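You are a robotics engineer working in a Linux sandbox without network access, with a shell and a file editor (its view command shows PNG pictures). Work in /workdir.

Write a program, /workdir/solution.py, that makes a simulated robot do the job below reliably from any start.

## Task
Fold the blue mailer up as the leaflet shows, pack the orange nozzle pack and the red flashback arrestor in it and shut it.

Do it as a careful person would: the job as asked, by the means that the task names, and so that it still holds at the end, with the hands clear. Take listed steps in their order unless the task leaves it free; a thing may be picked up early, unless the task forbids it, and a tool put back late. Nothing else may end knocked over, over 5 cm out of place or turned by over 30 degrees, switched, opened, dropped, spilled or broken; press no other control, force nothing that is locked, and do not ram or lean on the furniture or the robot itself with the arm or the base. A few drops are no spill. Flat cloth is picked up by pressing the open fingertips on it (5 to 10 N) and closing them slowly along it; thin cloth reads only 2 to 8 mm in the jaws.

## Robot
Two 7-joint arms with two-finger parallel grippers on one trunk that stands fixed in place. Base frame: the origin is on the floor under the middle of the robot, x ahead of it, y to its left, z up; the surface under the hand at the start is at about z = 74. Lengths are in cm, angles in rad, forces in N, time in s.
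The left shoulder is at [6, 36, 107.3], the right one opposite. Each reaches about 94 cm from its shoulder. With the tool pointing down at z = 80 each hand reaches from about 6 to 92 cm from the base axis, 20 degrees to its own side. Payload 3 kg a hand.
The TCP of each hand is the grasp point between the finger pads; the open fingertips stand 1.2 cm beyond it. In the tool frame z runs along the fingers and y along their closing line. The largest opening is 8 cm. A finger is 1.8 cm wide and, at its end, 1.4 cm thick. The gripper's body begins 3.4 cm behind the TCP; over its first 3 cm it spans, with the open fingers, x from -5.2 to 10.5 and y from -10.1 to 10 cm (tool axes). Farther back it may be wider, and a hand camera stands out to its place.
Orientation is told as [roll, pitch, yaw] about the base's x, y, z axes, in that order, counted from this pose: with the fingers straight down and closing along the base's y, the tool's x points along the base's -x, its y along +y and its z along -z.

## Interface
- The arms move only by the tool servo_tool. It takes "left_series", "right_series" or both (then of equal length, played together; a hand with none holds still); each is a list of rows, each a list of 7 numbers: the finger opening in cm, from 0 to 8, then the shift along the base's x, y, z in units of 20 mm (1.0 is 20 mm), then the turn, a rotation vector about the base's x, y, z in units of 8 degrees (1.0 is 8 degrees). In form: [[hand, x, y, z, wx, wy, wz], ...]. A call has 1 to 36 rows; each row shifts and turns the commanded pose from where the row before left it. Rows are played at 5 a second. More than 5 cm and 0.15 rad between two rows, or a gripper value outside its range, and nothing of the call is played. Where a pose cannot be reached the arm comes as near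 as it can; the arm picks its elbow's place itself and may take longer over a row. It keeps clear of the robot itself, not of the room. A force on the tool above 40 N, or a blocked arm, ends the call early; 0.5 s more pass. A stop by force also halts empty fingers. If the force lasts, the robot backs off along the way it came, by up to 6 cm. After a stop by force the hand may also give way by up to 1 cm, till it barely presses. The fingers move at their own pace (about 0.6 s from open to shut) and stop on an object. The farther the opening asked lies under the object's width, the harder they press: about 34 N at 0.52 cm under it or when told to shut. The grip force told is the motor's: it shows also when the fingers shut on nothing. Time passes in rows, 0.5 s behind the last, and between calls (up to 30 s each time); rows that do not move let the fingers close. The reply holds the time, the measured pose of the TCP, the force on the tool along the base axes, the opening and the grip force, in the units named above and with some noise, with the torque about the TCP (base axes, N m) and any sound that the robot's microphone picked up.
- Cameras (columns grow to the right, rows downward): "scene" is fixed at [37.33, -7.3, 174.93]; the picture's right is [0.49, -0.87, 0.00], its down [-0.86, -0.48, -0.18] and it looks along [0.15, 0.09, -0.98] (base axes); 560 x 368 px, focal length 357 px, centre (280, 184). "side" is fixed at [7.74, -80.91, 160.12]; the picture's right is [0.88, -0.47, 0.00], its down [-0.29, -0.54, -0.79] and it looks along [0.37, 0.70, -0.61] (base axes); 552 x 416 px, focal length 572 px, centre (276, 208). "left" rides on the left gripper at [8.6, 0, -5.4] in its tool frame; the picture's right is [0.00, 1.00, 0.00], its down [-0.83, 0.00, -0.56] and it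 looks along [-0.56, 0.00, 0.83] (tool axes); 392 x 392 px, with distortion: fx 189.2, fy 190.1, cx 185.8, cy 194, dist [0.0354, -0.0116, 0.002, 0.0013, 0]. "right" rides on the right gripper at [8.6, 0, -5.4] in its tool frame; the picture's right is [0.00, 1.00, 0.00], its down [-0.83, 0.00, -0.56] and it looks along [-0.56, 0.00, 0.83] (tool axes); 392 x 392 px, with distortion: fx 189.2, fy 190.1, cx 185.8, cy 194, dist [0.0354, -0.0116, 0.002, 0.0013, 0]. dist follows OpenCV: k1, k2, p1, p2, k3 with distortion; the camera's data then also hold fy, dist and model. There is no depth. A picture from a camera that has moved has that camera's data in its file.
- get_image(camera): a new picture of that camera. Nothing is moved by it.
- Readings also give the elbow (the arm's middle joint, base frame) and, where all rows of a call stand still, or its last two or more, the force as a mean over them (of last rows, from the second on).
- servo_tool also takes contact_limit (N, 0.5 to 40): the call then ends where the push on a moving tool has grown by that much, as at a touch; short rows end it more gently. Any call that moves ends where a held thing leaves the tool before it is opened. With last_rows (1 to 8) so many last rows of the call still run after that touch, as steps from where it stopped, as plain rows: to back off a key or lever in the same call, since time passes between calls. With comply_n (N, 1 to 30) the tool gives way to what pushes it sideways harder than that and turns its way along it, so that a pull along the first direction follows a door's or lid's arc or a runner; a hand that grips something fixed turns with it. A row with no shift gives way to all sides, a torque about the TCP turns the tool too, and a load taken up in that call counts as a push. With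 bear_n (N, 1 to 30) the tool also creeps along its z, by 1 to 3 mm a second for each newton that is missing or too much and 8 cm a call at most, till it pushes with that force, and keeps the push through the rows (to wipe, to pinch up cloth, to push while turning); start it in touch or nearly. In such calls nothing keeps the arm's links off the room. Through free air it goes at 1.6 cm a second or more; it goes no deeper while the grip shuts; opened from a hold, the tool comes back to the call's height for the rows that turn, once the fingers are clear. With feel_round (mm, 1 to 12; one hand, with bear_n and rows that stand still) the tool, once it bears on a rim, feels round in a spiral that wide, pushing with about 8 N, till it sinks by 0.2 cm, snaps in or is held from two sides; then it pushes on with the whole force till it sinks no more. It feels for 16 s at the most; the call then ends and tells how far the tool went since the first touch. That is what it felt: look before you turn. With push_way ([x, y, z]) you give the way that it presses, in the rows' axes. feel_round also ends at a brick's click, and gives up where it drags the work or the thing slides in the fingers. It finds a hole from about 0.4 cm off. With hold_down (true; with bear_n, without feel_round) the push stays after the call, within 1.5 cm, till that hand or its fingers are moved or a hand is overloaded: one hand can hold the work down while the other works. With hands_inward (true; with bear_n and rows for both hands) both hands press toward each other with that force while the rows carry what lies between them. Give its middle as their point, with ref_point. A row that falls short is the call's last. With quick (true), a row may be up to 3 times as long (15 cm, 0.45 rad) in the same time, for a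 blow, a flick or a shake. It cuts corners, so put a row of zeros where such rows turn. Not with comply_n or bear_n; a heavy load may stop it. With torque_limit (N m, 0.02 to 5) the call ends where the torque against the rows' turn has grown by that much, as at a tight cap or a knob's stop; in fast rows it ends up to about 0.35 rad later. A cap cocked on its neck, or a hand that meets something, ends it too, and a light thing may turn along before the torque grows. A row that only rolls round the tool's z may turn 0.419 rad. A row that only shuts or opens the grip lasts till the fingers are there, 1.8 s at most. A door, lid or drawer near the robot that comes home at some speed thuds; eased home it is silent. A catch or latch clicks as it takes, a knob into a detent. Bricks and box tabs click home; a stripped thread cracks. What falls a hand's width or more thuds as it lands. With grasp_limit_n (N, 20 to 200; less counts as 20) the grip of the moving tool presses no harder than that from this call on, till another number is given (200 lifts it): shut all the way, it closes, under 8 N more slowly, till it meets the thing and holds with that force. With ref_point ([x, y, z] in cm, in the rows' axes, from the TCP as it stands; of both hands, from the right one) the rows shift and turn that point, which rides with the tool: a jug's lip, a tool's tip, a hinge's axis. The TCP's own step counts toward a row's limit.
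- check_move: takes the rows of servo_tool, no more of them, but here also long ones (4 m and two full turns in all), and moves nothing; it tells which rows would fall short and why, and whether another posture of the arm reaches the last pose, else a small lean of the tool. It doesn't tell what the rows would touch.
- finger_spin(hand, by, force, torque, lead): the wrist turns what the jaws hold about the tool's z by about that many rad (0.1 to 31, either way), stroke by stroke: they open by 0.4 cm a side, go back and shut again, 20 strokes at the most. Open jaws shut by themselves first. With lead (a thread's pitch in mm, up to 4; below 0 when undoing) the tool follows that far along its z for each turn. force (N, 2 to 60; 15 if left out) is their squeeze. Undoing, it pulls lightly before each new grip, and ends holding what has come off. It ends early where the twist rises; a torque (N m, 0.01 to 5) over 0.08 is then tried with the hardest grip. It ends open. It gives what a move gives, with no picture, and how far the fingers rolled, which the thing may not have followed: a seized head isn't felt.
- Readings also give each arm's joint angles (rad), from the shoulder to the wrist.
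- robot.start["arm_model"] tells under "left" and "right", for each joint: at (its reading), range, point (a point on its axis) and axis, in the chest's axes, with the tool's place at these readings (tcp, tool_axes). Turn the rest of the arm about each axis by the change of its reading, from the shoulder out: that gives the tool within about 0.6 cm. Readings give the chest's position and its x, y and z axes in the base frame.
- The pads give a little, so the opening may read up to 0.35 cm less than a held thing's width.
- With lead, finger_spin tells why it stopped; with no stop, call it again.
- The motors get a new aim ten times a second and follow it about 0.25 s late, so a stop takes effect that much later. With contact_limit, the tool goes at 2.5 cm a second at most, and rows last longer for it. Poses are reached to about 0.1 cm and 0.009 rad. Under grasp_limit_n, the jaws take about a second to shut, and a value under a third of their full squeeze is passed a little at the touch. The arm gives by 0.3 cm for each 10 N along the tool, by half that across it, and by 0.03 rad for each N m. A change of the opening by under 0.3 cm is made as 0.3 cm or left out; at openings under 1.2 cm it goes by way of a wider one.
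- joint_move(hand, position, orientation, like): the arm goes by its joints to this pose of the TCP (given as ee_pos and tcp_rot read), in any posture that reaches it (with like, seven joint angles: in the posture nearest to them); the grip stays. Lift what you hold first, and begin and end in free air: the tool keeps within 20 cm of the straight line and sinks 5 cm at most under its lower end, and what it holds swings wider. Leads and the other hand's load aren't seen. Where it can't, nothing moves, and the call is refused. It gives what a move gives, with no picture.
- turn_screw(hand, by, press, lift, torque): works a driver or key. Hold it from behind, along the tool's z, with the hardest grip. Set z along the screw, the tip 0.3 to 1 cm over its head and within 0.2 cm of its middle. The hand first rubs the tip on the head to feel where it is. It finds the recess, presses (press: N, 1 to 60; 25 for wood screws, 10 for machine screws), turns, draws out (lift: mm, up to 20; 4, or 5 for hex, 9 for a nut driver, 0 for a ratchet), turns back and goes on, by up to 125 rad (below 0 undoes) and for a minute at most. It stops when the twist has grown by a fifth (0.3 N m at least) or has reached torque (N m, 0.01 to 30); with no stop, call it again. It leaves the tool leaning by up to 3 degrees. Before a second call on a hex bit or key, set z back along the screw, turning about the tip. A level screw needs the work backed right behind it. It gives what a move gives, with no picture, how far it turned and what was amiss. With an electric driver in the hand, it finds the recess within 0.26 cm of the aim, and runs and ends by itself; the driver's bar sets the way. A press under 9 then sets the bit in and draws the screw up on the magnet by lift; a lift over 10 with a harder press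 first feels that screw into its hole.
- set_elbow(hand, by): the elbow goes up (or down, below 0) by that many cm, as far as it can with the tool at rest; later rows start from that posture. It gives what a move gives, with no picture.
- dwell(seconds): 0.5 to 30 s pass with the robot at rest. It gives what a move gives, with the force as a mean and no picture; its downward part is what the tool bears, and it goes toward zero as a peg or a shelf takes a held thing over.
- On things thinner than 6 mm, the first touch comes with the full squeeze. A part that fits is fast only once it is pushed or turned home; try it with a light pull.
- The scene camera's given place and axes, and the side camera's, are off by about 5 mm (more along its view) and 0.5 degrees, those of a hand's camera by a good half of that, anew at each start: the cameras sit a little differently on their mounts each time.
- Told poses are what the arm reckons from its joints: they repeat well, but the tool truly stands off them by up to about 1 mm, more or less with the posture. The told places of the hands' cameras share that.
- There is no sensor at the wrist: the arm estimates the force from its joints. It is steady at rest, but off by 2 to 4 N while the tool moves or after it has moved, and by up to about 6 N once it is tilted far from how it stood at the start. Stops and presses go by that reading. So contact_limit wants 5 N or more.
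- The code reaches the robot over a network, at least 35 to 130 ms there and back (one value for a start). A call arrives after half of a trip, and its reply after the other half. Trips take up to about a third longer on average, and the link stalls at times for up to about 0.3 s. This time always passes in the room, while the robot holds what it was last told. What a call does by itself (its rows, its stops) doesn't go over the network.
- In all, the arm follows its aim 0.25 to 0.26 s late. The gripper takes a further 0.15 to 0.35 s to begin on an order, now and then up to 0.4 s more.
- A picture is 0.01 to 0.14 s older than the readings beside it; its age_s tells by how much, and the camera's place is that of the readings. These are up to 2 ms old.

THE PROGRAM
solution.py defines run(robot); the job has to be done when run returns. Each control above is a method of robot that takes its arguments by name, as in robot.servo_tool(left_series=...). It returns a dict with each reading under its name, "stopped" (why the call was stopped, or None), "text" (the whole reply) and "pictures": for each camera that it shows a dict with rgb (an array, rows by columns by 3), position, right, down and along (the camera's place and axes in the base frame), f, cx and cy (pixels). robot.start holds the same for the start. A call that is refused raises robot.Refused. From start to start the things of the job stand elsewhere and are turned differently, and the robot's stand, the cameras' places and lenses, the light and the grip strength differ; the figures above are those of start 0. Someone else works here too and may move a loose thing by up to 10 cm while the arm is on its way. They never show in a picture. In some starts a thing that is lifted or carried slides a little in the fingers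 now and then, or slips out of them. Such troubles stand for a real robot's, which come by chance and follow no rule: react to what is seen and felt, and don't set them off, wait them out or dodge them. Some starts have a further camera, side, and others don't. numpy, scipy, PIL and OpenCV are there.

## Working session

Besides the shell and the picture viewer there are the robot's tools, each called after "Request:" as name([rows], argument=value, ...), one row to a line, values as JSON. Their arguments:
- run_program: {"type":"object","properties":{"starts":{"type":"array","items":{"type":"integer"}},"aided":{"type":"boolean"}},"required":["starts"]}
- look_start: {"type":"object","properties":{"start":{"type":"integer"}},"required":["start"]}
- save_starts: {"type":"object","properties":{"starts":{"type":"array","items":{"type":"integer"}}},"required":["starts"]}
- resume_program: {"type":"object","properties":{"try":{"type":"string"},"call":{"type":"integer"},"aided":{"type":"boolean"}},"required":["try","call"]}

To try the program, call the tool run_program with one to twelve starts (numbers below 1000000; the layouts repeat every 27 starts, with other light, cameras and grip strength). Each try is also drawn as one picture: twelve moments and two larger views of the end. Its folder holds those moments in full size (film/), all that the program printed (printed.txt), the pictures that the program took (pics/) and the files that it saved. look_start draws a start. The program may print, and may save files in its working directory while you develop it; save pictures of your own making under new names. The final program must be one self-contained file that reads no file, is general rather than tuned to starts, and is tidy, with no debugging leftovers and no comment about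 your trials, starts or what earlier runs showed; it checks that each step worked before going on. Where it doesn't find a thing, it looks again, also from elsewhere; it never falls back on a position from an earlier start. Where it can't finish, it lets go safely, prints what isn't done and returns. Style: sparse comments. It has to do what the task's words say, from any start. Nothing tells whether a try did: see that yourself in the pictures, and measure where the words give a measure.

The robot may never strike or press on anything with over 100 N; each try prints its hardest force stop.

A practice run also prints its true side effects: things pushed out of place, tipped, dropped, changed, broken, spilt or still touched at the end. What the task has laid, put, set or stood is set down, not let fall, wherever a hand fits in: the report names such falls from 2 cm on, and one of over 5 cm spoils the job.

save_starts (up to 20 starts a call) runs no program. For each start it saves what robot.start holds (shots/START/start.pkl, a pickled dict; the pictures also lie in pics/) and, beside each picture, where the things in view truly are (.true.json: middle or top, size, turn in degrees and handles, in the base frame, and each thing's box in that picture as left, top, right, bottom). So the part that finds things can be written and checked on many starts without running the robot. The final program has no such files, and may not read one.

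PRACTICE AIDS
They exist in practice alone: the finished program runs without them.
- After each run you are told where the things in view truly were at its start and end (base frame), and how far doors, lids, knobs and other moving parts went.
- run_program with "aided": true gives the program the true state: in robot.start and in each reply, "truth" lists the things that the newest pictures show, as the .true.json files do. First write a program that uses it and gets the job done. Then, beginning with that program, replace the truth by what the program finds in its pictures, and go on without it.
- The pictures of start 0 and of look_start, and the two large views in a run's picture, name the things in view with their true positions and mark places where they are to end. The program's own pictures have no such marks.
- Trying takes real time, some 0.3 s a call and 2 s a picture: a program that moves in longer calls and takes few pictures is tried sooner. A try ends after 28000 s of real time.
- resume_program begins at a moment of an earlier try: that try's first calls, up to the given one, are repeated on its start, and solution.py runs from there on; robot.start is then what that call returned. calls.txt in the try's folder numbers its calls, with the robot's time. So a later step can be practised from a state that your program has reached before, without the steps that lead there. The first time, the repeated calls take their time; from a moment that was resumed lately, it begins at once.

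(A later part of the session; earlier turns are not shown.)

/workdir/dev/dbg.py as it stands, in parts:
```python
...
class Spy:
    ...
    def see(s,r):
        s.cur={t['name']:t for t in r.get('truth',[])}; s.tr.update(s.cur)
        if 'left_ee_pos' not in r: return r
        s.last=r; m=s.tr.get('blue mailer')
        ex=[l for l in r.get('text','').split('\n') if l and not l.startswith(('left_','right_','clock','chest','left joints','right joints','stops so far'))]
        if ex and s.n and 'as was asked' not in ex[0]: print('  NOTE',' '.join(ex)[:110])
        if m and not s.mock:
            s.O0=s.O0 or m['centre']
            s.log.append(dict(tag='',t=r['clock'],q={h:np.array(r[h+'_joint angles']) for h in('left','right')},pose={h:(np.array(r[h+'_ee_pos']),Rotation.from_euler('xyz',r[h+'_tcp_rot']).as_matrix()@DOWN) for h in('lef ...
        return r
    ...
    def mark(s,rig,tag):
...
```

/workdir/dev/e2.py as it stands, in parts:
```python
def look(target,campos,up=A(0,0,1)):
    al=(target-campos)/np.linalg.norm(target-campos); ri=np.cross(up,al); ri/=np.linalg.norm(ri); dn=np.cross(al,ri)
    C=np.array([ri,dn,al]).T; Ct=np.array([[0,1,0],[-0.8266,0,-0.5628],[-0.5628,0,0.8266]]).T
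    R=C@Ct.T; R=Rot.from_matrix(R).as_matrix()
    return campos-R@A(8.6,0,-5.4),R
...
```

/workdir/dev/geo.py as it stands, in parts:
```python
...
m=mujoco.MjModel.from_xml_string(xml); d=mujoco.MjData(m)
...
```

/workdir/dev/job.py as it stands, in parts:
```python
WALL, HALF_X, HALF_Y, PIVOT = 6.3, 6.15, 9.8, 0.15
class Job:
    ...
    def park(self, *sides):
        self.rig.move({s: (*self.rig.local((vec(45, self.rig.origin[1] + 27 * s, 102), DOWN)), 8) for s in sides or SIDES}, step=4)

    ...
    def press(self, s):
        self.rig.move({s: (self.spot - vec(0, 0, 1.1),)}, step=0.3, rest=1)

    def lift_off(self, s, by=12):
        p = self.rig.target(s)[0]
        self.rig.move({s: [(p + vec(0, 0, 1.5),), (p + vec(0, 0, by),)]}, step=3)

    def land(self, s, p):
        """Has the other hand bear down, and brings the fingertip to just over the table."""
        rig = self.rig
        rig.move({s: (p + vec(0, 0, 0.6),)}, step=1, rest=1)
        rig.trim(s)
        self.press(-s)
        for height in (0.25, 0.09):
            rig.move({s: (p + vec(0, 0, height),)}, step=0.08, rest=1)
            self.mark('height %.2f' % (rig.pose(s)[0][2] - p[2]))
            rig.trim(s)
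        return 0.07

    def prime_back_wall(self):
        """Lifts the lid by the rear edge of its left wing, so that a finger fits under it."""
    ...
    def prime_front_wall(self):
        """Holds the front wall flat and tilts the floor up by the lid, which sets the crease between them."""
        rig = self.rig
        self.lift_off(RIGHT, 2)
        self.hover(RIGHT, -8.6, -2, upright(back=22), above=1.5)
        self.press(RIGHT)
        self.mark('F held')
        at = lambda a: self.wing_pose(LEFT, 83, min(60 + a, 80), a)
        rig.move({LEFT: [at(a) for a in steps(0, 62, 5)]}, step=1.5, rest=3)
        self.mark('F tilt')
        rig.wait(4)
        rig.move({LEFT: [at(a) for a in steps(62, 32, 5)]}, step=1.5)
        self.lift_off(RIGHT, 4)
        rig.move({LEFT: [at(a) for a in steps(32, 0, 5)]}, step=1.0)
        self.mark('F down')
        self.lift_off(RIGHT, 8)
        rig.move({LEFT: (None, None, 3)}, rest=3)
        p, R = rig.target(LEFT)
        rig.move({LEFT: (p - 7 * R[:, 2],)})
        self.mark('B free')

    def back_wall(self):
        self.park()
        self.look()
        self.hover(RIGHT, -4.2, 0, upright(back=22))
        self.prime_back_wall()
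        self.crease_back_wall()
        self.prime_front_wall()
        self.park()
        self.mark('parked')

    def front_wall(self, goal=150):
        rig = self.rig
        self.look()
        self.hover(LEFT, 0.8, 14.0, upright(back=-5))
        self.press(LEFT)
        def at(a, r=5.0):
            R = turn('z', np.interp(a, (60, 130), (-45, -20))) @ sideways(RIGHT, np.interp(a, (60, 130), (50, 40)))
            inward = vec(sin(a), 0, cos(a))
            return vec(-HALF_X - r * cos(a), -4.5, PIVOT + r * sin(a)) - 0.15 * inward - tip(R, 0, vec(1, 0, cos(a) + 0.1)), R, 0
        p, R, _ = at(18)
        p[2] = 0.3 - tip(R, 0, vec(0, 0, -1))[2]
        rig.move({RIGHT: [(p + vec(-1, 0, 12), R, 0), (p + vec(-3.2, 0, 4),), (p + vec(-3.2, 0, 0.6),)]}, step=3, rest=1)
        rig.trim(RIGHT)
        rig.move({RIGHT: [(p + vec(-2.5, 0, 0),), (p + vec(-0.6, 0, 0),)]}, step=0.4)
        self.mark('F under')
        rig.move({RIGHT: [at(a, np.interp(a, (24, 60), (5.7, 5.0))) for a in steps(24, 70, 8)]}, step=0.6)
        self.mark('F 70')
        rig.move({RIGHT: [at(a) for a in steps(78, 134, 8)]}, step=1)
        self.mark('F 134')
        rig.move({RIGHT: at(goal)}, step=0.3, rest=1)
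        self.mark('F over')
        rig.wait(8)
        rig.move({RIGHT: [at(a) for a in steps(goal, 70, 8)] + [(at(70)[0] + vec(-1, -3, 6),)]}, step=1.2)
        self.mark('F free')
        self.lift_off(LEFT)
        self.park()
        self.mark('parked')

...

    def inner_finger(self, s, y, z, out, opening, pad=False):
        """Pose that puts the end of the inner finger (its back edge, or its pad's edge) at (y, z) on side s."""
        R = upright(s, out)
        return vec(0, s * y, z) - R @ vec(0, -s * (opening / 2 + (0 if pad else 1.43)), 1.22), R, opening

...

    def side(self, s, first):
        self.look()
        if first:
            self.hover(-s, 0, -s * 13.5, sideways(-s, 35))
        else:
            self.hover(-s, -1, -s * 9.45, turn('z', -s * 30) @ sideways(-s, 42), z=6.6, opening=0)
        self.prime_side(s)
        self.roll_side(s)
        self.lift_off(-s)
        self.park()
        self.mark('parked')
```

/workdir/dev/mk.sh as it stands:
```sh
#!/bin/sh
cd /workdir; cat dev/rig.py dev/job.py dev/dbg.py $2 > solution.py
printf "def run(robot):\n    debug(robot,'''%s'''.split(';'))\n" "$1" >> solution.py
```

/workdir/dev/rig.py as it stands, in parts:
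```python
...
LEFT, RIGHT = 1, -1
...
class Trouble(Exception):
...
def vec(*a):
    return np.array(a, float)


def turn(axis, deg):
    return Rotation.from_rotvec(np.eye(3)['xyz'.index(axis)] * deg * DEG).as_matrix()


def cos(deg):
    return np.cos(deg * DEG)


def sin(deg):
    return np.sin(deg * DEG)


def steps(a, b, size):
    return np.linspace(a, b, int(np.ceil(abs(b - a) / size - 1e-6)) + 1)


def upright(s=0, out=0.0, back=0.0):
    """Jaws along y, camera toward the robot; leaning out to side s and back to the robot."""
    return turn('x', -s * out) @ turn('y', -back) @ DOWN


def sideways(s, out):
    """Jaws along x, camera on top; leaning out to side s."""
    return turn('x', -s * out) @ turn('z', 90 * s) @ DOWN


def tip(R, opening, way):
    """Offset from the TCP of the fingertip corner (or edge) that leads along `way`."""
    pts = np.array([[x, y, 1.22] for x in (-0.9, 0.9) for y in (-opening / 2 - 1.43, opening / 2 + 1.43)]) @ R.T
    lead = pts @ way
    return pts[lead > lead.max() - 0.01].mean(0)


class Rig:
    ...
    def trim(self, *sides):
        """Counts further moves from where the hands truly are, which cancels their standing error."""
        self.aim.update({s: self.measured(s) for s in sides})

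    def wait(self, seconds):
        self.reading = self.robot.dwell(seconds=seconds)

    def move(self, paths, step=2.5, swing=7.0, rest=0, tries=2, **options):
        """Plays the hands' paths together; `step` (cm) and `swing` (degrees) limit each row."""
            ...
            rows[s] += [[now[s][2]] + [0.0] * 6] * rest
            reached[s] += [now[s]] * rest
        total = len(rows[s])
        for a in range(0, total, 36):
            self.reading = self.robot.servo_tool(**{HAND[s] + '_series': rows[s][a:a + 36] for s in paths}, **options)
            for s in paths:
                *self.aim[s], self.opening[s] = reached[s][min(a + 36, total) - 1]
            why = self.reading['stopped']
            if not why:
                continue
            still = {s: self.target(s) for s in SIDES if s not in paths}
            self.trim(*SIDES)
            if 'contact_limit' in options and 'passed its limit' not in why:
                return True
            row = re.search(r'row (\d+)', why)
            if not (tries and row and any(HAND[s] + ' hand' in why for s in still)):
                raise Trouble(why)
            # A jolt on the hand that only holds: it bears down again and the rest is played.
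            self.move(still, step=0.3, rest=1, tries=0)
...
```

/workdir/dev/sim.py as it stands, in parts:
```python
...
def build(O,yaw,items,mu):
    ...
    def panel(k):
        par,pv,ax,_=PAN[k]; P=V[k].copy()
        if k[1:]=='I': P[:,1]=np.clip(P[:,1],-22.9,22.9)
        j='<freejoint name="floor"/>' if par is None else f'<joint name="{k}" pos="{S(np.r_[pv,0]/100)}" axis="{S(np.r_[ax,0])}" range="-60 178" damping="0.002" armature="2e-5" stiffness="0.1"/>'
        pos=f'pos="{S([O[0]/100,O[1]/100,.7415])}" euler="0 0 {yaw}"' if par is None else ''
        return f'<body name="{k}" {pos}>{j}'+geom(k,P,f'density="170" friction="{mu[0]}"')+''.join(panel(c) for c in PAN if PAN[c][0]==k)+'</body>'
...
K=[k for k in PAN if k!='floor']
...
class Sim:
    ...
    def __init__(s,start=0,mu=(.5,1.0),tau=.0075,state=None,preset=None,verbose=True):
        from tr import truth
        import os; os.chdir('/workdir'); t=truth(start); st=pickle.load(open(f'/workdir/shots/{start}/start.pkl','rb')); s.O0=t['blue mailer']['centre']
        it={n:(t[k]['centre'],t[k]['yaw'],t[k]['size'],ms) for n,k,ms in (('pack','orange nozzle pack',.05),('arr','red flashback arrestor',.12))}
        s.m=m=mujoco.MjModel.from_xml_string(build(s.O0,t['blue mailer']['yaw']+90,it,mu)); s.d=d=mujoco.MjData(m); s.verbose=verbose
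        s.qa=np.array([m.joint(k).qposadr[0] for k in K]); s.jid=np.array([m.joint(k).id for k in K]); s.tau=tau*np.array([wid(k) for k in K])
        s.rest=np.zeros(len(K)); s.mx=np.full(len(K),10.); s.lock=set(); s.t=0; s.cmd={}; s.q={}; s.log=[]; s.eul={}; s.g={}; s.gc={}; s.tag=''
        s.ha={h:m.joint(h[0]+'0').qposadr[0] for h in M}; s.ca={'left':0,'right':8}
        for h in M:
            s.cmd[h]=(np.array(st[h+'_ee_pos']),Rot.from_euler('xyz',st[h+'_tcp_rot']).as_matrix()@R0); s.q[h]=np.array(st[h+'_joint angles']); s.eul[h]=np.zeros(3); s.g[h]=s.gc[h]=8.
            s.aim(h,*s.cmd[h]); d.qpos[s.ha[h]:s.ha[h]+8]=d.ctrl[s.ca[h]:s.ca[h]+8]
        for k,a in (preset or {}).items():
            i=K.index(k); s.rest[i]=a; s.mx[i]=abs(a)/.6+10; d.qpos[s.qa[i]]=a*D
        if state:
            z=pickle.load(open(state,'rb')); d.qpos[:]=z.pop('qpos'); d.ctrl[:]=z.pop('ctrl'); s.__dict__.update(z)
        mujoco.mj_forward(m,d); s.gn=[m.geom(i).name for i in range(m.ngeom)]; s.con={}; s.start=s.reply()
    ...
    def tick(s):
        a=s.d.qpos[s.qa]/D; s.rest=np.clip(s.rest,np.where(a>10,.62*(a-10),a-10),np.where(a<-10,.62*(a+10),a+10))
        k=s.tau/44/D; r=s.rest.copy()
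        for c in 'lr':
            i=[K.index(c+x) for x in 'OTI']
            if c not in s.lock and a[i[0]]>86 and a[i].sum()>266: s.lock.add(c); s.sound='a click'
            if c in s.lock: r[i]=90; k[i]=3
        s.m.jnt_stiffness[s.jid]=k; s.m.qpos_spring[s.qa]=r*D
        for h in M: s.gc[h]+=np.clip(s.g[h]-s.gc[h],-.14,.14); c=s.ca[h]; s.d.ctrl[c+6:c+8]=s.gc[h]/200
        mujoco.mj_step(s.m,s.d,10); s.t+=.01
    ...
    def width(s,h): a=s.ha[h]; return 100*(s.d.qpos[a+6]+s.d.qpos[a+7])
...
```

Request:
run_program(starts=[0], aided=true)

```text
start 0: the program ran to its end; ended at 242 s after 79 calls; force stops 1, the hardest at 40 N; side effects: none; picture: runs/031_start0/film.png
truly, at the start (base frame, cm): blue mailer middle [47.5, 8.0, 74.1], turned -90.0 degrees; orange nozzle pack middle [52.2, 41.3, 74.9], turned 89.0 degrees; blue mailer inside top [47.9, 8.0, 74.3], turned -90.0 degrees; red flashback arrestor middle [57.6, -24.7, 75.0], turned -64.0 degrees; blue mailer left inner wall middle [47.5, 27.9, 74.1], turned to 0.0 degrees (shut 90.0, open 0.0); blue mailer left wall top middle [47.5, 24.5, 74.1], turned to 0.0 degrees (shut 90.0, open 0.0); blue mailer right wall top middle [47.5, -8.5, 74.1], turned to 0.0 degrees (shut 90.0, open 0.0); blue mailer right outer wall middle [47.5, -5.0, 74.1], turned to 0.0 degrees (shut 90.0, open 0.0); blue mailer right inner wall middle [47.5, -11.9, 74.1], turned to 0.0 degrees (shut 90.0, open 0.0); blue mailer left outer wall middle [47.5, 21.0, 74.1], turned to 0.0 degrees (shut 90.0, open 0.0); blue mailer left front ear middle [38.3, 20.3, 74.1], turned to -0.0 degrees (shut 90.0, open 0.0); blue mailer right back ear middle [56.7, -4.2, 74.1], turned to 0.0 degrees (shut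 90.0, open 0.0); blue mailer right front ear middle [38.3, -4.2, 74.1], turned to -0.0 degrees (shut 90.0, open 0.0); blue mailer left back ear middle [56.7, 20.3, 74.1], turned to 0.0 degrees (shut 90.0, open 0.0); blue mailer back wall middle [56.8, 8.0, 74.1], turned to -0.0 degrees (shut 90.0, open 0.0); blue mailer front wall middle [38.2, 8.0, 74.1], turned to 0.0 degrees (shut 90.0, open 0.0)
truly, at the end (base frame, cm): blue mailer middle [48.8, 6.6, 74.2], turned -91.0 degrees; orange nozzle pack middle [52.2, 41.3, 74.9], turned 89.0 degrees; blue mailer inside top [49.2, 6.6, 74.3], turned -91.0 degrees; red flashback arrestor middle [57.6, -24.7, 75.0], turned -64.0 degrees; blue mailer right lid wing middle [60.1, -4.7, 84.7], turned to -0.0 degrees (shut 90.0, open 0.0); blue mailer left lid wing middle [60.6, 17.3, 84.7], turned to 0.3 degrees (shut 90.0, open 0.0); blue mailer right inner wall middle [48.4, -13.3, 74.2], turned to 0.4 degrees (shut 90.0, open 0.0); blue mailer left inner wall middle [49.3, 26.5, 74.2], turned to 0.4 degrees (shut 90.0, open 0.0); blue mailer right wall top middle [48.5, -9.9, 74.2], turned to -0.3 degrees (shut 90.0, open 0.0); blue mailer left wall top middle [49.2, 23.1, 74.2], turned to -0.4 degrees (shut 90.0, open 0.0); blue mailer left front ear middle [40.2, 19.0, 75.3], turned to -1.3 degrees (shut 90.0, open 0.0); blue mailer right front ear middle [39.6, -5.4, 75.4], turned to -0.9 degrees (shut 90.0, open 0.0); blue mailer right back ear middle [52.6, -2.7, 77.6], turned to 95.8 degrees (shut 90.0, open 0.0); blue mailer left back ear middle [56.4, 18.6, 77.0], turned to -12.7 degrees (shut 90.0, open 0.0); blue mailer right outer wall middle [48.5, -6.4, 74.2], turned to 0.4 degrees (shut 90.0, open 0.0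); blue mailer left outer wall middle [49.2, 19.6, 74.2], turned to 0.0 degrees (shut 90.0, open 0.0)
truly, parts that move: blue mailer left inner wall turns from 90 (shut) to 0 (open) degrees: 0 at the start, 0 to 0.6 on the way, 0.4 at the end; blue mailer left wall top turns from 90 (shut) to 0 (open) degrees: 0 at the start, -0.5 to 0.2 on the way, -0.4 at the end; blue mailer right wall top turns from 90 (shut) to 0 (open) degrees: 0 at the start, -0.5 to 0.1 on the way, -0.3 at the end; blue mailer right outer wall turns from 90 (shut) to 0 (open) degrees: 0 at the start, -0.3 to 0.9 on the way, 0.4 at the end; blue mailer right inner wall turns from 90 (shut) to 0 (open) degrees: 0 at the start, 0 to 0.9 on the way, 0.4 at the end; blue mailer left outer wall turns from 90 (shut) to 0 (open) degrees: 0 at the start, -0.9 to 0.9 on the way, 0 at the end; blue mailer left front ear turns from 90 (shut) to 0 (open) degrees: -0 at the start, -6.3 to 0.1 on the way, -1.3 at the end; blue mailer right back ear turns from 90 (shut) to 0 (open) degrees: 0 at the start, -14.7 to 165.3 on the way, 95.8 at the end
[6] height 0.24 re-0.01,-0.01,0.58  @47.5,8.0,-0.1 y0
[7] height 0.06 
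[8] B push le0.25,0.26,0.13 re-0.09,0.01,0.58  @47.4,8.1,-0.1 y1
[9] B 56 le0.17,0.19,0.11 B=45 Lid=14 lW=8
[10] B rest B=10 lW=1
[12] B under le-0.09,0.12,-0.02 Lid=-1 @47.4,8.1,-0.1 y0
[13] B scoop le-0.12,0.01,-0.02 re-0.14,0.05,0.57 B=58 Lid=9 lW=7 @47.2,8.1,-0.1 y1
[14] B grip B=62 lW=-0
[15] B 135 le-0.24,-0.12,0.29 B=133 Lid=-38
[16] B over le-0.23,-0.13,0.51 B=146 Lid=-51 lBe=-25
[18] B back le-0.16,0.07,0.00 B=82 Lid=-23 lBe=-15 rBe=-15 @47.3,8.1,-0.1 y1
[21] F held re-0.02,-0.02,0.56 
[22] F tilt le-0.12,-0.05,0.03 re-0.02,0.08,0.59 F=59 B=84 Lid=-62 @44.2,8.2,5.3 y1 t59
[26] F down F=30 B=88 Lid=-28 @47.9,8.1,0.0 y1
[29] B free le-0.14,0.06,-0.07 B=81 @47.9,8.2,-0.1 y2
[30] parked le-0.18,0.05,-0.22 F=30? B=81? Lid=-29? lBe=-15 rBe=-15
== done back_wall calls 30
  NOTE right hand out of reach, approached as far as the arm can: row 23 (row 23: the arm would meet the robot's body
  NOTE right hand out of reach, approached as far as the arm can: row 1 (row 1: the arm would meet the robot's body; 
[34] F under le0.02,0.01,0.60 re-1.95,0.02,6.30  @48.0,8.1,-0.1 y2
[35] F 70 
[36] F 134 
[37] F over 
[39] F free 
[41] parked re-1.97,-0.11,6.31 F=30? B=80? Lid=-29 lBe=-15 rBe=-15? @48.0,8.1,0.0 y2
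== done front_wall calls 41
[44] E behind re0.29,-0.46,0.53 F=26 lFe=-2 @48.3,7.6,0.0 y3
[45] E 40 le0.09,-0.45,-0.02 re0.29,-0.38,0.58 F=24 @49.3,7.4,0.0 y0
[46] E 90 le0.07,-0.44,0.06 F=21
[47] E 130 F=24 @49.2,7.4,0.0 y0
[48] E 165 le0.15,-0.33,0.04 F=21 lFe=-6 @49.1,7.4,0.1 y0 t1
[50] E free le0.07,-0.50,0.08 lFe=-2 @49.1,7.4,0.0 y0
  NOTE stopped in row 12 (right hand): the force on the tool passed its limit at 40 N (the readings are from after th
[53] E behind B=78 lBe=-11 @48.6,6.5,0.0 y0
[54] E 40 
[55] E 90 B=73 lBe=-22 @48.7,6.5,0.0 y0
[56] E 130 B=70 lBe=-14 @48.8,6.5,0.0 y-1
[57] E 165 le0.29,0.44,0.21 B=62 lBe=-18 rBe=-10 @48.8,6.5,0.2 y-1 t1
[59] E free lBe=-14 @48.9,6.5,0.0 y-1
[61] parked F=21? B=62? Lid=-29? lBe=-13 rBe=-10 @48.9,6.6,0.0 y-1
== done ears(1) calls 61
[64] E behind le0.06,0.12,0.57 B=65? Lid=-31?
[65] E 40 F=24 rFe=-2
[66] E 90 
[67] E 130 
[68] E 165 
[70] E free 
[71] E behind 
[72] E 40 re-0.03,0.10,-0.11 B=82 rBe=39
[73] E 90 rBe=92
[74] E 130 Lid=-33 rBe=129
[75] E 165 B=87 rBe=165
[77] E free rBe=96
[79] parked re-0.13,0.13,-0.00 F=24? B=87? Lid=-33? lBe=-13 rBe=96 @48.8,6.6,0.0 y-1
== done ears(-1) calls 79
```

```bash
cd /workdir; python3 - <<'EOF'
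s=open('dev/job.py').read()
a=s.index("        def at(a, r=5.0):"); b=s.index("        self.mark('F 70')")
s=s[:a]+'''        R = turn('y', -25) @ sideways(RIGHT, 40)
        def at(a, r=5.0):
            inward = vec(sin(a), 0, cos(a))
            return vec(-HALF_X - r * cos(a), -5.5, PIVOT + r * sin(a)) - 0.15 * inward - tip(R, 0, vec(1, 0, -0.6)), R, 0
        p = at(13, 7)[0]
        rig.move({RIGHT: [(p + vec(1, 0, 11), R, 0), (p + vec(0, 0, 4),), (p,)]}, step=3, rest=1)
        rig.trim(RIGHT)
        self.mark('F under')
        rig.move({RIGHT: [at(a, np.interp(a, (16, 30, 60), (5.6, 5.4, 5.0))) for a in steps(16, 70, 8)]}, step=0.5)
'''+s[b:]
open('dev/job.py','w').write(s)
s=open('dev/rig.py').read()
s=s.replace('''            if not why:
                continue
''','''            if 'out of reach' in self.reading['text']:
                self.trim(*paths)
                raise Trouble('a pose was out of reach')
            if not why:
                continue
''')
open('dev/rig.py','w').write(s)
s=open('dev/dbg.py').read()
s=s.replace("' '.join(ex)[:110]","' '.join(ex)[:160]")
open('dev/dbg.py','w').write(s)
EOF
sh dev/mk.sh 'front_wall;ears(1);ears(-1);side(1,True)'
```

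```text
(no output)
```

Request:
resume_program(try="031_start0", call=30, aided=true)

```text
start 0: the program ran to its end; ended at 280 s after 69 calls; force stops 0; side effects: none; picture: runs/032_start0/film.png
truly, at the start (base frame, cm): blue mailer middle [47.5, 8.0, 74.1], turned -90.0 degrees; orange nozzle pack middle [52.2, 41.3, 74.9], turned 89.0 degrees; blue mailer inside top [47.9, 8.0, 74.3], turned -90.0 degrees; red flashback arrestor middle [57.6, -24.7, 75.0], turned -64.0 degrees; blue mailer left inner wall middle [47.5, 27.9, 74.1], turned to 0.0 degrees (shut 90.0, open 0.0); blue mailer left wall top middle [47.5, 24.5, 74.1], turned to 0.0 degrees (shut 90.0, open 0.0); blue mailer right wall top middle [47.5, -8.5, 74.1], turned to 0.0 degrees (shut 90.0, open 0.0); blue mailer right outer wall middle [47.5, -5.0, 74.1], turned to 0.0 degrees (shut 90.0, open 0.0); blue mailer right inner wall middle [47.5, -11.9, 74.1], turned to 0.0 degrees (shut 90.0, open 0.0); blue mailer left outer wall middle [47.5, 21.0, 74.1], turned to 0.0 degrees (shut 90.0, open 0.0); blue mailer left front ear middle [38.3, 20.3, 74.1], turned to -0.0 degrees (shut 90.0, open 0.0); blue mailer right back ear middle [56.7, -4.2, 74.1], turned to 0.0 degrees (shut 90.0, open 0.0); blue mailer right front ear middle [38.3, -4.2, 74.1], turned to -0.0 degrees (shut 90.0, open 0.0); blue mailer left back ear middle [56.7, 20.3, 74.1], turned to 0.0 degrees (shut 90.0, open 0.0); blue mailer back wall middle [56.8, 8.0, 74.1], turned to -0.0 degrees (shut 90.0, open 0.0); blue mailer front wall middle [38.2, 8.0, 74.1], turned to 0.0 degrees (shut 90.0, open 0.0)
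truly, at the end (base frame, cm): blue mailer middle [48.5, 8.2, 74.2], turned -86.0 degrees; orange nozzle pack middle [52.2, 41.3, 74.9], turned 89.0 degrees; blue mailer inside top [48.9, 8.2, 74.3], turned -86.0 degrees; red flashback arrestor middle [57.6, -24.7, 75.0], turned -64.0 degrees; blue mailer left lid wing middle [59.4, 19.9, 84.7], turned to 0.3 degrees (shut 90.0, open 0.0); blue mailer left inner wall middle [47.3, 28.0, 75.1], turned to -1.0 degrees (shut 90.0, open 0.0); blue mailer right lid wing middle [60.8, -2.2, 84.7], turned to -0.0 degrees (shut 90.0, open 0.0); blue mailer right inner wall middle [49.7, -11.7, 74.2], turned to 0.3 degrees (shut 90.0, open 0.0); blue mailer left wall top middle [47.5, 24.6, 74.9], turned to -1.4 degrees (shut 90.0, open 0.0); blue mailer right front ear middle [45.1, -1.3, 77.6], turned to 94.7 degrees (shut 90.0, open 0.0); blue mailer right wall top middle [49.5, -8.3, 74.2], turned to 0.3 degrees (shut 90.0, open 0.0); blue mailer left front ear middle [44.0, 17.5, 77.6], turned to 87.5 degrees (shut 90.0, open 0.0); blue mailer left back ear middle [51.9, 18.0, 77.6], turned to 88.2 degrees (shut 90.0, open 0.0); blue mailer left outer wall middle [47.7, 21.1, 74.5], turned to 6.3 degrees (shut 90.0, open 0.0); blue mailer right back ear middle [53.1, -0.8, 77.6], turned to 95.4 degrees (shut 90.0, open 0.0); blue mailer right outer wall middle [49.3, -4.8, 74.2], turned to -0.0 degrees (shut 90.0, open 0.0)
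truly, parts that move: blue mailer left inner wall turns from 90 (shut) to 0 (open) degrees: 0 at the start, -1 to 8.5 on the way, -1 at the end; blue mailer left wall top turns from 90 (shut) to 0 (open) degrees: 0 at the start, -1.5 to 9.2 on the way, -1.4 at the end; blue mailer right wall top turns from 90 (shut) to 0 (open) degrees: 0 at the start, -0.4 to 0.3 on the way, 0.3 at the end; blue mailer right outer wall turns from 90 (shut) to 0 (open) degrees: 0 at the start, 0 to 0.9 on the way, -0 at the end; blue mailer right inner wall turns from 90 (shut) to 0 (open) degrees: 0 at the start, 0 to 0.5 on the way, 0.3 at the end; blue mailer left outer wall turns from 90 (shut) to 0 (open) degrees: 0 at the start, 0 to 10.8 on the way, 6.3 at the end; blue mailer left front ear turns from 90 (shut) to 0 (open) degrees: -0 at the start, -8.6 to 172 on the way, 87.5 at the end; blue mailer right back ear turns from 90 (shut) to 0 (open) degrees: 0 at the start, -14.7 to 169.7 on the way, 95.4 at the end
[3] F under le0.06,0.06,0.60 F=30 B=81 Lid=-29 lBe=-15 rBe=-15? @47.9,8.2,-0.1 y2
[4] F 70 le0.22,0.04,0.60 F=64 @48.2,8.2,0.0 y3
[5] F 134 re-0.01,0.11,0.28 F=124 @48.5,8.2,-0.1 y4
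[6] F over re0.05,0.14,0.46 F=138 lFe=-6 rFe=-6
[8] F free F=82 lFe=-1 rFe=-1
[10] parked F=82? B=80? Lid=-29? lBe=-15 rBe=-15 @48.5,8.2,0.0 y4
== done front_wall calls 10
[13] E behind re-0.02,0.01,0.56 
[14] E 40 F=88 lFe=35
[15] E 90 F=82 lFe=90 @48.6,8.2,-0.1 y4
[16] E 130 lFe=128 @48.6,8.2,0.0 y4
[17] E 165 F=88 lFe=172 @48.6,8.2,0.0 y3
[19] E free F=80 lFe=95 @48.6,8.2,-0.1 y3
[20] E behind  @48.6,8.2,0.0 y3
[21] E 40 B=83 lBe=39 @48.6,8.2,-0.1 y4
[22] E 90 lBe=90 @48.6,8.2,0.0 y4
[23] E 130 B=84 lBe=126
[24] E 165 B=88 Lid=-33 lBe=164 @48.5,8.2,0.0 y4
[26] E free le0.05,-0.12,-0.01 lBe=95
[28] parked F=80? B=88? Lid=-33? lFe=95 lBe=95 rBe=-15
== done ears(1) calls 28
[31] E behind le0.02,-0.04,0.56 B=80?
[32] E 40 F=87 rFe=35
[33] E 90 F=83 rFe=89 @48.6,8.2,0.0 y4
[34] E 130 rFe=128
[35] E 165 F=86 rFe=165 @48.7,8.2,0.0 y4
[37] E free F=80 rFe=95
[38] E behind rBe=-12
[39] E 40 B=84 rBe=39
[40] E 90 B=81 rBe=89
[41] E 130 B=86 rBe=126
[42] E 165 B=90 rBe=170 @48.5,8.2,-0.1 y4
[44] E free B=88? rBe=95 @48.5,8.2,0.0 y4
[46] parked F=80? B=88? Lid=-34? lFe=95 lBe=95 rFe=95 rBe=95
== done ears(-1) calls 46
[51] height 0.28 re0.12,0.05,0.56 B=80 @48.5,8.2,-0.1 y4
[52] height 0.13 
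[53] S push le-0.00,0.25,-0.03 
[54] S 20 le0.02,0.17,-0.12 lO=11 lT=9 lI=8 @48.5,8.2,0.0 y4
[55] S 44 lO=6 lT=-2 lI=-1 @48.5,8.2,-0.1 y4
[56] S rest 
[58] S 56 
[59] S 98 
[60] S 150 
[61] S 190 
[62] S 220 
[63] S 244 
[64] S 262 
[65] S pinch lFe=90 lBe=90
[66] S open le0.04,0.00,-0.11 lFe=88 lBe=88
[69] parked le0.02,0.11,-0.07 F=80? B=79? Lid=-34? lFe=88 lBe=88 lO=6 rFe=95 rBe=95 @48.5,8.2,0.0 y4
== done side(1,True) calls 69
```

```bash
cd /workdir; python3 - <<'EOF'
s=open('dev/job.py').read()
a=s.index("    def inner_finger"); b=s.index("    def side(")
s=s[:a]+'''    @staticmethod
    def on_side(outer, curl, along, off=0.15):
        """(y, z) of a point `off` under the inner wall, for the outer wall's angle and the inner wall's angle to it."""
        u = lambda a: vec(cos(a), sin(a))
        return vec(HALF_Y, PIVOT) + WALL * u(outer) + 0.7 * u(outer + curl / 2) + along * u(outer + curl) + off * u(outer + curl - 90)

    @staticmethod
    def inner_finger(s, point, out=0.0, opening=0.0, pad=0.0):
        """Pose that puts the inner fingertip's back edge (pad 0) or its pad's edge (pad 1) at `point` of side s."""
        R = upright(s, out)
        return vec(0, s * point[0], point[1]) - R @ vec(0, -s * (opening / 2 + 1.43 * (1 - pad)), 1.22), R, opening

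    def prime_side(self, s):
        """Curls the inner wall up by its edge, so that a finger fits under it."""
        rig = self.rig
        def at(curl, push):
            outer = min(curl / 2, 11)
            chord = outer + curl / 2
            return self.inner_finger(s, self.on_side(outer, curl, 6.2, 0.08) - push * vec(cos(chord), sin(chord)))
        p, R, _ = self.inner_finger(s, (24, 0))
        rig.move({s: [(p + vec(0, 0, 12), R, 0), (p + vec(0, 0, 3),)]}, step=4)
        self.land(s, p)
        rig.move({s: at(0, 0.5)}, step=0.15)
        self.mark('S push')
        for c0, c1 in ((4, 24), (28, 44), (48, 64)):
            rig.move({s: [at(c, 0.5) for c in steps(c0, c1, 4)]}, step=0.5)
            self.mark('S curl %d' % c1)
        rig.wait(3)
        rig.move({s: [at(c, 0.5) for c in steps(60, 36, 6)] + [at(30, -2)]}, step=0.8)
        self.mark('S rest')

    def raise_side(self, s):
        rig = self.rig
        def at(outer, curl, clear=0.0):
            edge = self.on_side(outer, curl, 6.2)
            out = np.interp(outer, (0, 30), (10, 20))
            return self.inner_finger(s, edge - 1.4 * vec(sin(out), cos(out)) + vec(clear, 0), out)
        rig.move({s: [at(10, 26, 2), at(0, 24, 1.2)]}, step=1.2)
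        self.mark('S beside')
        rig.move({s: [at(0, 26)] + [at(o, 32 + 0.5 * o) for o in steps(2, 22, 4)]}, step=0.4)
        self.mark('S 22')
        path = []
        for o in steps(28, 64, 6):
            path.append(self.inner_finger(s, self.on_side(o, 46, 4.6), 20))
        rig.move({s: path}, step=0.8, rest=3)
        self.mark('S 64')
        rig.move({s: [self.inner_finger(s, self.on_side(o, c, 4.4), 25) for o, c in ((50, 36), (36, 26), (24, 18))]}, step=1.2)
        self.mark('S sprung')

    def roll_side(self, s):
        rig = self.rig
        rho = 2.9
        at = lambda o, c, out, g=0.0, pad=0.0: self.inner_finger(s, self.on_side(o, c, rho), out, g, pad)
        rig.move({s: [at(24, 18, 35)] + [at(o, np.interp(o, (30, 90), (26, 50)), 35) for o in steps(30, 92, 7)]}, step=0.8)
        self.mark('S 90')
        def backed(c):
            out = np.interp(c, (90, 170), (35, 0))
            pad = np.interp(c, (50, 60), (0, 1))
            point = self.on_side(92, c, rho)
            return self.inner_finger(s, point, out, (HALF_Y + np.interp(c, (50, 90), (1.0, 0.1)) - point[0]) / cos(out), pad)
        for c0, c1 in ((60, 100), (108, 140), (146, 174)):
            rig.move({s: [backed(c) for c in steps(c0, c1, 7)]}, step=0.4, rest=1)
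            self.mark(f'S {c1}')
        rig.move({s: (vec(0, s * 9.45, 4.4), upright(), 0)}, rest=4)
        self.mark('S pinch')
        rig.move({s: (None, None, 3)}, rest=3)
        self.mark('S open')
        self.lift_off(s)

'''+s[b:]
s=s.replace("        self.roll_side(s)\n","        self.raise_side(s)\n        self.roll_side(s)\n")
open('dev/job.py','w').write(s)
EOF
dev/mm 0 'side(1,True)' B=84,Lid=-30,lBe=95,rBe=95,lFe=95,rFe=95,F=80; sh dev/mk.sh 'side(1,True)'
```

```text
[5] height 0.25 F=80 B=80 Lid=-34 lFe=95 lBe=95 rFe=95 rBe=95 @47.5,8.0,0.0 y0 || r.tip+|rO=9 r.tip-|rO=9
[6] height 0.09  || r.tip+|rO=9 r.tip-|rO=9
[7] S push le-0.00,0.34,0.01  || r.tip+|rO=9 r.tip-|rO=9
[8] S curl 24 le-0.00,0.11,0.02 lO=38 lT=-14 lI=-18 || r.tip+|rO=9 r.tip-|rO=9
[9] S curl 44 lO=57 lT=-22 lI=-27 || l.tip-|lI=2.7 r.tip+|rO=9 r.tip-|rO=9
[10] S curl 64 lO=75 lT=-30 lI=-37 || l.tip-|lI=2.3 r.tip+|rO=9 r.tip-|rO=9
[12] S rest lO=39 lT=-13 lI=-18 || l.tip-|lI=2.1 r.tip+|rO=9 r.tip-|rO=9
[13] S beside  || r.tip+|rO=9 r.tip-|rO=9
[14] S 22 lO=62 lT=-16 lI=-22 || l.tip-|lI=1.1 r.tip+|rO=9 r.tip-|rO=9
[15] S 64 lO=77 lT=15 lI=0 || l.shank-|lI=5 l.tip-|lI=1.6 lO|lBe=1.4 lO|lFe=1.3 r.tip+|rO=9 r.tip-|rO=9
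[16] S sprung lO=49 lT=3 lI=-7 || l.shank-|lI=1.0 l.tip-|lI=0.5 r.tip+|rO=9 r.tip-|rO=9
[17] S 90 lFe=98 lBe=98 lO=91 lT=32 lI=20 @47.5,8.0,0.2 y0 t1 || l.shank-|lI=0.4 l.tip-|lI=1.0 lO|lBe=0.6 lO|lFe=0.5 r.tip+|rO=9 r.tip-|rO=9
[18] S 100 lT=55 lI=44 @47.5,8.0,0.0 y0 || l.tip+|lO=3.0 l.tip-|lI=1.5 lO|lBe=0.6 lO|lFe=0.5 lT|lBe=0.4 lT|lFe=0.4 r.tip+|rO=9 r.tip-|rO=9
[19] S 140 le0.00,0.00,0.17 lFe=95 lBe=95 lT=53 lI=85 || l.tip+|lO=1.0 lBe|lI=8 lFe|lI=9 lO|lBe=1.1 lO|lFe=0.9 lT|lBe=9 lT|lFe=9 r.tip+|rO=9 r.tip-|rO=9
[20] S 174 le0.01,0.02,0.37 lFe=90 lBe=90 lO=89 lT=45 lI=121 || l.tip+|lO=15 l.tip-|lI=15 lBe|lI=58 lFe|lI=49 lO|lBe=2.0 lO|lFe=1.3 lT|lBe=109 lT|lFe=101 r.tip+|rO=9 r.tip-|rO=9
  NOTE a click
[21] S pinch le0.01,0.13,0.54 F=84 B=84 lT=85 lI=96 || l.tip+|lO=42 l.tip-|lI=38 lBe|lI=123 lFe|lI=114 lO|lBe=1.5 lT|lBe=217 lT|lFe=195 r.tip+|rO=9 r.tip-|rO=9
[22] S open lT=81 lI=89 || lBe|lI=22 lFe|lI=19 lO|lBe=2.1 lO|lFe=2.2 lT|lBe=112 lT|lFe=91 r.tip+|rO=9 r.tip-|rO=9
[25] parked F=84 B=84 Lid=-33 lFe=90 lBe=90 lO=88 lT=81 lI=89 rFe=95 rBe=95 || lBe|lI=10 lFe|lI=9 lO|lBe=1.7 lO|lFe=1.8 lT|lBe=91 lT|lFe=71 r.tip+|rO=9 r.tip-|rO=9
== done side(1,True) calls 25
  clr height 0.25 l.shank+|zoneL=0.1 l.tip+|zoneL=0.1
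  clr height 0.09 l.shank+|zoneL=0.0
  clr S push l.shank+|zoneL=0.1
```

Request:
resume_program(try="032_start0", call=76, aided=true)

```text
start 0: the program ran to its end; ended at 296 s after 27 calls; force stops 1, the hardest at 40 N; side effects: none; picture: runs/033_start0/film.png
truly, at the start (base frame, cm): blue mailer middle [47.5, 8.0, 74.1], turned -90.0 degrees; orange nozzle pack middle [52.2, 41.3, 74.9], turned 89.0 degrees; blue mailer inside top [47.9, 8.0, 74.3], turned -90.0 degrees; red flashback arrestor middle [57.6, -24.7, 75.0], turned -64.0 degrees; blue mailer left inner wall middle [47.5, 27.9, 74.1], turned to 0.0 degrees (shut 90.0, open 0.0); blue mailer left wall top middle [47.5, 24.5, 74.1], turned to 0.0 degrees (shut 90.0, open 0.0); blue mailer right wall top middle [47.5, -8.5, 74.1], turned to 0.0 degrees (shut 90.0, open 0.0); blue mailer right outer wall middle [47.5, -5.0, 74.1], turned to 0.0 degrees (shut 90.0, open 0.0); blue mailer right inner wall middle [47.5, -11.9, 74.1], turned to 0.0 degrees (shut 90.0, open 0.0); blue mailer left outer wall middle [47.5, 21.0, 74.1], turned to 0.0 degrees (shut 90.0, open 0.0); blue mailer left front ear middle [38.3, 20.3, 74.1], turned to -0.0 degrees (shut 90.0, open 0.0); blue mailer right back ear middle [56.7, -4.2, 74.1], turned to 0.0 degrees (shut 90.0, open 0.0); blue mailer right front ear middle [38.3, -4.2, 74.1], turned to -0.0 degrees (shut 90.0, open 0.0); blue mailer left back ear middle [56.7, 20.3, 74.1], turned to 0.0 degrees (shut 90.0, open 0.0); blue mailer back wall middle [56.8, 8.0, 74.1], turned to -0.0 degrees (shut 90.0, open 0.0); blue mailer front wall middle [38.2, 8.0, 74.1], turned to 0.0 degrees (shut 90.0, open 0.0)
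truly, at the end (base frame, cm): blue mailer middle [48.6, 7.3, 74.2], turned -86.0 degrees; orange nozzle pack middle [52.2, 41.3, 74.9], turned 89.0 degrees; blue mailer inside top [49.0, 7.4, 74.3], turned -86.0 degrees; red flashback arrestor middle [57.6, -24.7, 75.0], turned -64.0 degrees; blue mailer left inner wall middle [47.4, 26.1, 76.8], turned to 0.4 degrees (shut 90.0, open 0.0); blue mailer left lid wing middle [59.6, 19.1, 84.6], turned to 0.2 degrees (shut 90.0, open 0.0); blue mailer right lid wing middle [61.0, -2.9, 84.6], turned to -0.0 degrees (shut 90.0, open 0.0); blue mailer right inner wall middle [49.9, -12.5, 74.2], turned to 0.3 degrees (shut 90.0, open 0.0); blue mailer right front ear middle [45.3, -2.2, 77.6], turned to 94.4 degrees (shut 90.0, open 0.0); blue mailer right wall top middle [49.6, -9.1, 74.2], turned to 0.4 degrees (shut 90.0, open 0.0); blue mailer left wall top middle [47.5, 23.7, 74.4], turned to 44.9 degrees (shut 90.0, open 0.0); blue mailer left front ear middle [44.0, 17.1, 77.6], turned to 79.5 degrees (shut 90.0, open 0.0); blue mailer right back ear middle [53.2, -1.6, 77.7], turned to 95.1 degrees (shut 90.0, open 0.0); blue mailer right outer wall middle [49.4, -5.6, 74.1], turned to -0.0 degrees (shut 90.0, open 0.0); blue mailer left back ear middle [52.0, 16.9, 77.7], turned to 94.5 degrees (shut 90.0, open 0.0); blue mailer left outer wall middle [47.8, 20.3, 74.1], turned to -0.0 degrees (shut 90.0, open 0.0)
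truly, parts that move: blue mailer left inner wall turns from 90 (shut) to 0 (open) degrees: 0 at the start, -1.6 to 14.7 on the way, 0.4 at the end; blue mailer left wall top turns from 90 (shut) to 0 (open) degrees: 0 at the start, -0.5 to 96.2 on the way, 44.9 at the end; blue mailer right wall top turns from 90 (shut) to 0 (open) degrees: 0 at the start, -0.4 to 0.4 on the way, 0.4 at the end; blue mailer right outer wall turns from 90 (shut) to 0 (open) degrees: 0 at the start, 0 to 9.5 on the way, -0 at the end; blue mailer right inner wall turns from 90 (shut) to 0 (open) degrees: 0 at the start, 0 to 0.5 on the way, 0.3 at the end; blue mailer left outer wall turns from 90 (shut) to 0 (open) degrees: 0 at the start, -0.5 to 13.9 on the way, -0 at the end; blue mailer left front ear turns from 90 (shut) to 0 (open) degrees: -0 at the start, -8.6 to 172 on the way, 79.5 at the end; blue mailer right back ear turns from 90 (shut) to 0 (open) degrees: 0 at the start, -14.7 to 169.7 on the way, 95.1 at the end
[5] height 0.28 re0.05,-0.01,0.57 F=80 B=80 Lid=-34? lFe=95 lBe=95? rFe=95 rBe=95 @48.5,8.2,-0.1 y4
[6] height 0.12 
[7] S push le0.01,0.17,0.04 re0.08,-0.13,0.59  @48.5,8.1,-0.1 y4
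[8] S curl 24 lO=11 lT=12 lI=12 @48.6,8.1,-0.1 y4
[9] S curl 44 lO=9 lT=31 lI=15
[10] S curl 64 lO=-0 lT=18 lI=-2 @48.6,8.1,0.0 y4
[12] S rest 
[13] S beside 
[14] S 22 lO=12 lT=45 lI=10
[15] S 64 lO=14 lT=96 rO=10 @48.6,8.0,1.6 y4 t10
[16] S sprung lO=-0 lT=49 lI=0 rO=0 @48.6,8.1,0.0 y4
  NOTE stopped in row 5 (right hand): the force on the tool passed its limit at 40 N (the readings are from after the stop); the commanded pose is now the measured one
[19] S 90  @48.7,7.3,-0.1 y4
[20] S 100 lT=45 @48.7,7.3,0.0 y4
[21] S 140 
[22] S 174 lFe=89 @48.7,7.3,-0.1 y4
[23] S pinch lFe=81
[24] S open lFe=80
[27] parked re-0.13,-0.04,-0.05 F=81? B=79? Lid=-34? lFe=80 lBe=94 lT=45 rFe=94 rBe=95 @48.6,7.3,0.0 y4
== done side(1,True) calls 27
```

```bash
cd /workdir; sed -n '74,78p' runs/032_start0/calls.txt; wc -l runs/032_start0/calls.txt
```

```text
74 226.0 s servo_tool
75 227.6 s servo_tool
76 231.3 s servo_tool
77 235.5 s servo_tool
78 237.5 s servo_tool
99 runs/032_start0/calls.txt
```

```bash
cd /workdir; python3 - <<'EOF'
s=open('dev/sim.py').read()
a=s.index("        a=s.d.qpos[s.qa]/D; s.rest="); b=s.index("        for c in 'lr':\n            i=[K.index")
s=s[:a]+'''        a=s.d.qpos[s.qa]/D; s.mx=np.maximum(s.mx,abs(a)); e=12+.53*(s.mx-12); s.rest=np.clip(s.rest,a-e,a+e)
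        k=.82*s.tau*(s.mx/12)**.07/(e*D); r=s.rest.copy(); s.m.dof_frictionloss[s.m.jnt_dofadr[s.jid]]=.18*s.tau
'''+s[b:]
s=s.replace("s.mx=np.full(len(K),10.)","s.mx=np.full(len(K),12.)").replace("s.rest[i]=a; s.mx[i]=abs(a)/.6+10;","s.mx[i]=abs(a)/.6+8; s.rest[i]=np.sign(a)*.47*(s.mx[i]-12);")
s=s.replace('stiffness="0.1"/>','stiffness="0.1" frictionloss="0.01" solreffriction="0.004 1" solimpfriction="0.999 0.9999 0.001"/>')
open('dev/sim.py','w').write(s)
s=open('dev/job.py').read()
s=s.replace('''        """Has the other hand bear down, and brings the fingertip to just over the table."""
''','''        """Brings the fingertip to just over the table."""
''').replace('''        self.press(-s)
        for height''','''        for height''').replace("        self.prime_back_wall()\n","        self.press(RIGHT)\n        self.prime_back_wall()\n")
a=s.index("    def prime_side")
s=s[:a]+'''    def pinch_front(self, s):
        """Holds the mailer by the top of its front wall."""
        rig = self.rig
        R, p = sideways(s, 38), vec(-HALF_X - 0.15, 5.3 * s, 6.1)
        rig.move({s: [(p + vec(-0.5, 5 * s, 12), R, 4.5), (p + vec(-0.5, 0, 3),)]}, step=4, rest=1)
        rig.trim(s)
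        rig.move({s: [(p + vec(-0.5, 0, 0),), (p, None, 2.5)]}, step=0.8)
        rig.move({s: (None, None, 0)}, rest=4)
        self.mark('pinched %.2f' % rig.width(s))

    def let_go(self, s):
        self.rig.move({s: (None, None, 3)}, rest=4)
        self.lift_off(s)

    def prime_side(self, s):
        """Lifts the side by its edge, so that a finger fits under it."""
        rig = self.rig
        def at(outer, push):
            curl = np.interp(outer, (0, 12, 20), (0, 20, 24))
            chord = outer + curl / 2
            return self.inner_finger(s, self.on_side(outer, curl, 6.2, 0.08) - push * vec(cos(chord), sin(chord)))
        p, R, _ = self.inner_finger(s, (24, 0))
        rig.move({s: [(p + vec(0, 0, 12), R, 0), (p + vec(0, 0, 3),)]}, step=4)
        self.land(s, p)
        rig.move({s: at(0, 0.5)}, step=0.15)
        self.mark('S push')
        for c0, c1 in ((2, 12), (15, 24), (27, 36), (39, 48)):
            rig.move({s: [at(c, 0.45) for c in steps(c0, c1, 3)]}, step=0.6)
            self.mark('S lift %d' % c1)
        rig.wait(3)
        rig.move({s: [at(c, 0.45) for c in steps(44, 24, 5)] + [at(20, -2)]}, step=1)
        self.mark('S rest')

    def roll_side(self, s):
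        rig = self.rig
        rho = 3.0
        at = lambda o, c, along, out: self.inner_finger(s, self.on_side(o, c, along), out)
        rig.move({s: [at(10, 0, 9, 20), at(8, 0, 7.5, 20)]}, step=1.5)
        self.mark('S beside')
        rig.move({s: [at(o, 0.4 * o - 3, np.interp(o, (8, 40), (6, rho)), np.interp(o, (8, 24), (20, 33))) for o in steps(8, 48, 5)]}, step=0.6)
        self.mark('S 48')
        rig.move({s: [at(o, np.interp(o, (48, 80, 92), (16, 20, 50)), rho, 33) for o in steps(54, 92, 6)]}, step=0.8)
        self.mark('S 90')
        def backed(c):
            out = np.interp(c, (90, 170), (33, 0))
            point = self.on_side(92, c, rho)
            return self.inner_finger(s, point, out, (HALF_Y + np.interp(c, (50, 90), (1.0, 0.1)) - point[0]) / cos(out), 1)
        for c0, c1 in ((60, 100), (108, 140), (146, 174)):
            rig.move({s: [backed(c) for c in steps(c0, c1, 7)]}, step=0.4, rest=1)
            self.mark(f'S {c1}')
        rig.move({s: (vec(0, s * 9.45, 4.4), upright(), 0)}, rest=4)
        self.mark('S pinch')
        self.let_go(s)

    def side(self, s):
        self.look()
        self.pinch_front(-s)
        self.prime_side(s)
        self.roll_side(s)
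        self.let_go(-s)
        self.park()
        self.mark('parked')

'''
open('dev/job.py','w').write(s)
EOF
dev/mm 0 'side(1)' B=84,Lid=-30,lBe=95,rBe=95,lFe=95,rFe=95,F=80 | sed -E 's/r.tip.\|F=[0-9]+//g'; sh dev/mk.sh 'side(1)'
```

```text
[3] pinched 0.29 re0.07,0.02,0.10 F=89 B=58 Lid=-28 lFe=90 lBe=89 rFe=90 rBe=89 @47.5,8.0,0.0 y0 ||  
[6] height 0.25  ||  
[7] height 0.09  ||  
[8] S push le0.01,0.18,0.01 re-0.01,-0.14,0.02  @47.4,7.8,0.0 y-0 ||  
[9] S lift 12 lO=11 lT=11 lI=10 ||  
[10] S lift 24 lO=21 lT=17 || l.tip-|lI=2.9  
[11] S lift 36 lO=32 lT=19 @47.4,7.9,0.0 y-0 || l.tip-|lI=2.2  
[12] S lift 48 lO=43 || l.tip-|lI=1.9  
[14] S rest lO=15 lT=5 lI=1 || l.tip-|lI=2.9  
[15] S beside  @47.3,7.9,0.0 y0 ||  
[16] S 48 B=60 lO=40 lT=22 lI=10 rO=2 @47.3,7.8,0.0 y-0 || l.shank-|lI=4  
[17] S 90 lBe=96 lO=90 lT=36 @47.4,7.8,0.0 y-0 || l.tip-|lI=2.9 lBe|lI=0.4 lO|lFe=2.8 lT|lBe=0.9  
[18] S 100 le0.03,-0.08,0.35 Lid=-25 lT=30 lI=67 || l.tip-|lI=12 lBe|lI=40 lO|lFe=4  
[19] S 140 le0.05,-0.10,0.73 B=62 lBe=90 lT=19 lI=110 @47.5,7.8,-0.0 y-0 || l.tip+|lO=10 l.tip-|lI=27 lBe|lI=157 lO|lBe=4 lO|lFe=6 lT|lBe=118  
[20] S 174 le0.07,-0.01,0.24 re0.06,0.10,0.25 lT=25 lI=136 rO=0 @47.5,8.1,0.0 y0 || l.tip+|lO=21 l.tip-|lI=28 lBe|lI=253 lFe|lI=9 lO|lBe=4 lO|lFe=1.6 lT|lBe=311  
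[21] S pinch le0.17,0.02,0.51 re0.10,0.02,0.52 lT=30 lI=141 @47.5,8.1,-0.0 y0 || l.tip+|lO=42 l.tip-|lI=42 lBe|lI=376 lFe|lI=135 lO|lBe=43 lO|lFe=12 lT|lBe=577  
[26] parked F=75 B=59 Lid=-26 lFe=90 lBe=80 lO=43 lT=20 lI=76 rFe=89 rBe=89 @47.4,8.2,0.0 y2 || l.tip+|lO=16 l.tip-|lI=23 lBe|lI=406 lO|lBe=18 lO|lFe=31 lT|lBe=319  
== done side(1) calls 26
  clr height 0.25 l.shank+|zoneL=0.1 l.tip+|zoneL=0.1
  clr height 0.09 l.shank+|zoneL=0.0
  clr S push l.shank+|zoneL=0.1
  clr S beside l.tip+|zoneL=-0.4
  clr S 48 l.tip+|zoneL=0.1 l.body|zoneL=0.5
  clr S 140 l.l5w|r.l5w=2.6
  clr S 174 l.l5w|r.l5w=2.6
  clr S pinch l.l5w|r.cam=3.0
  clr parked l.l5w|r.cam=2.6 l.body|r.cam=3.0
```

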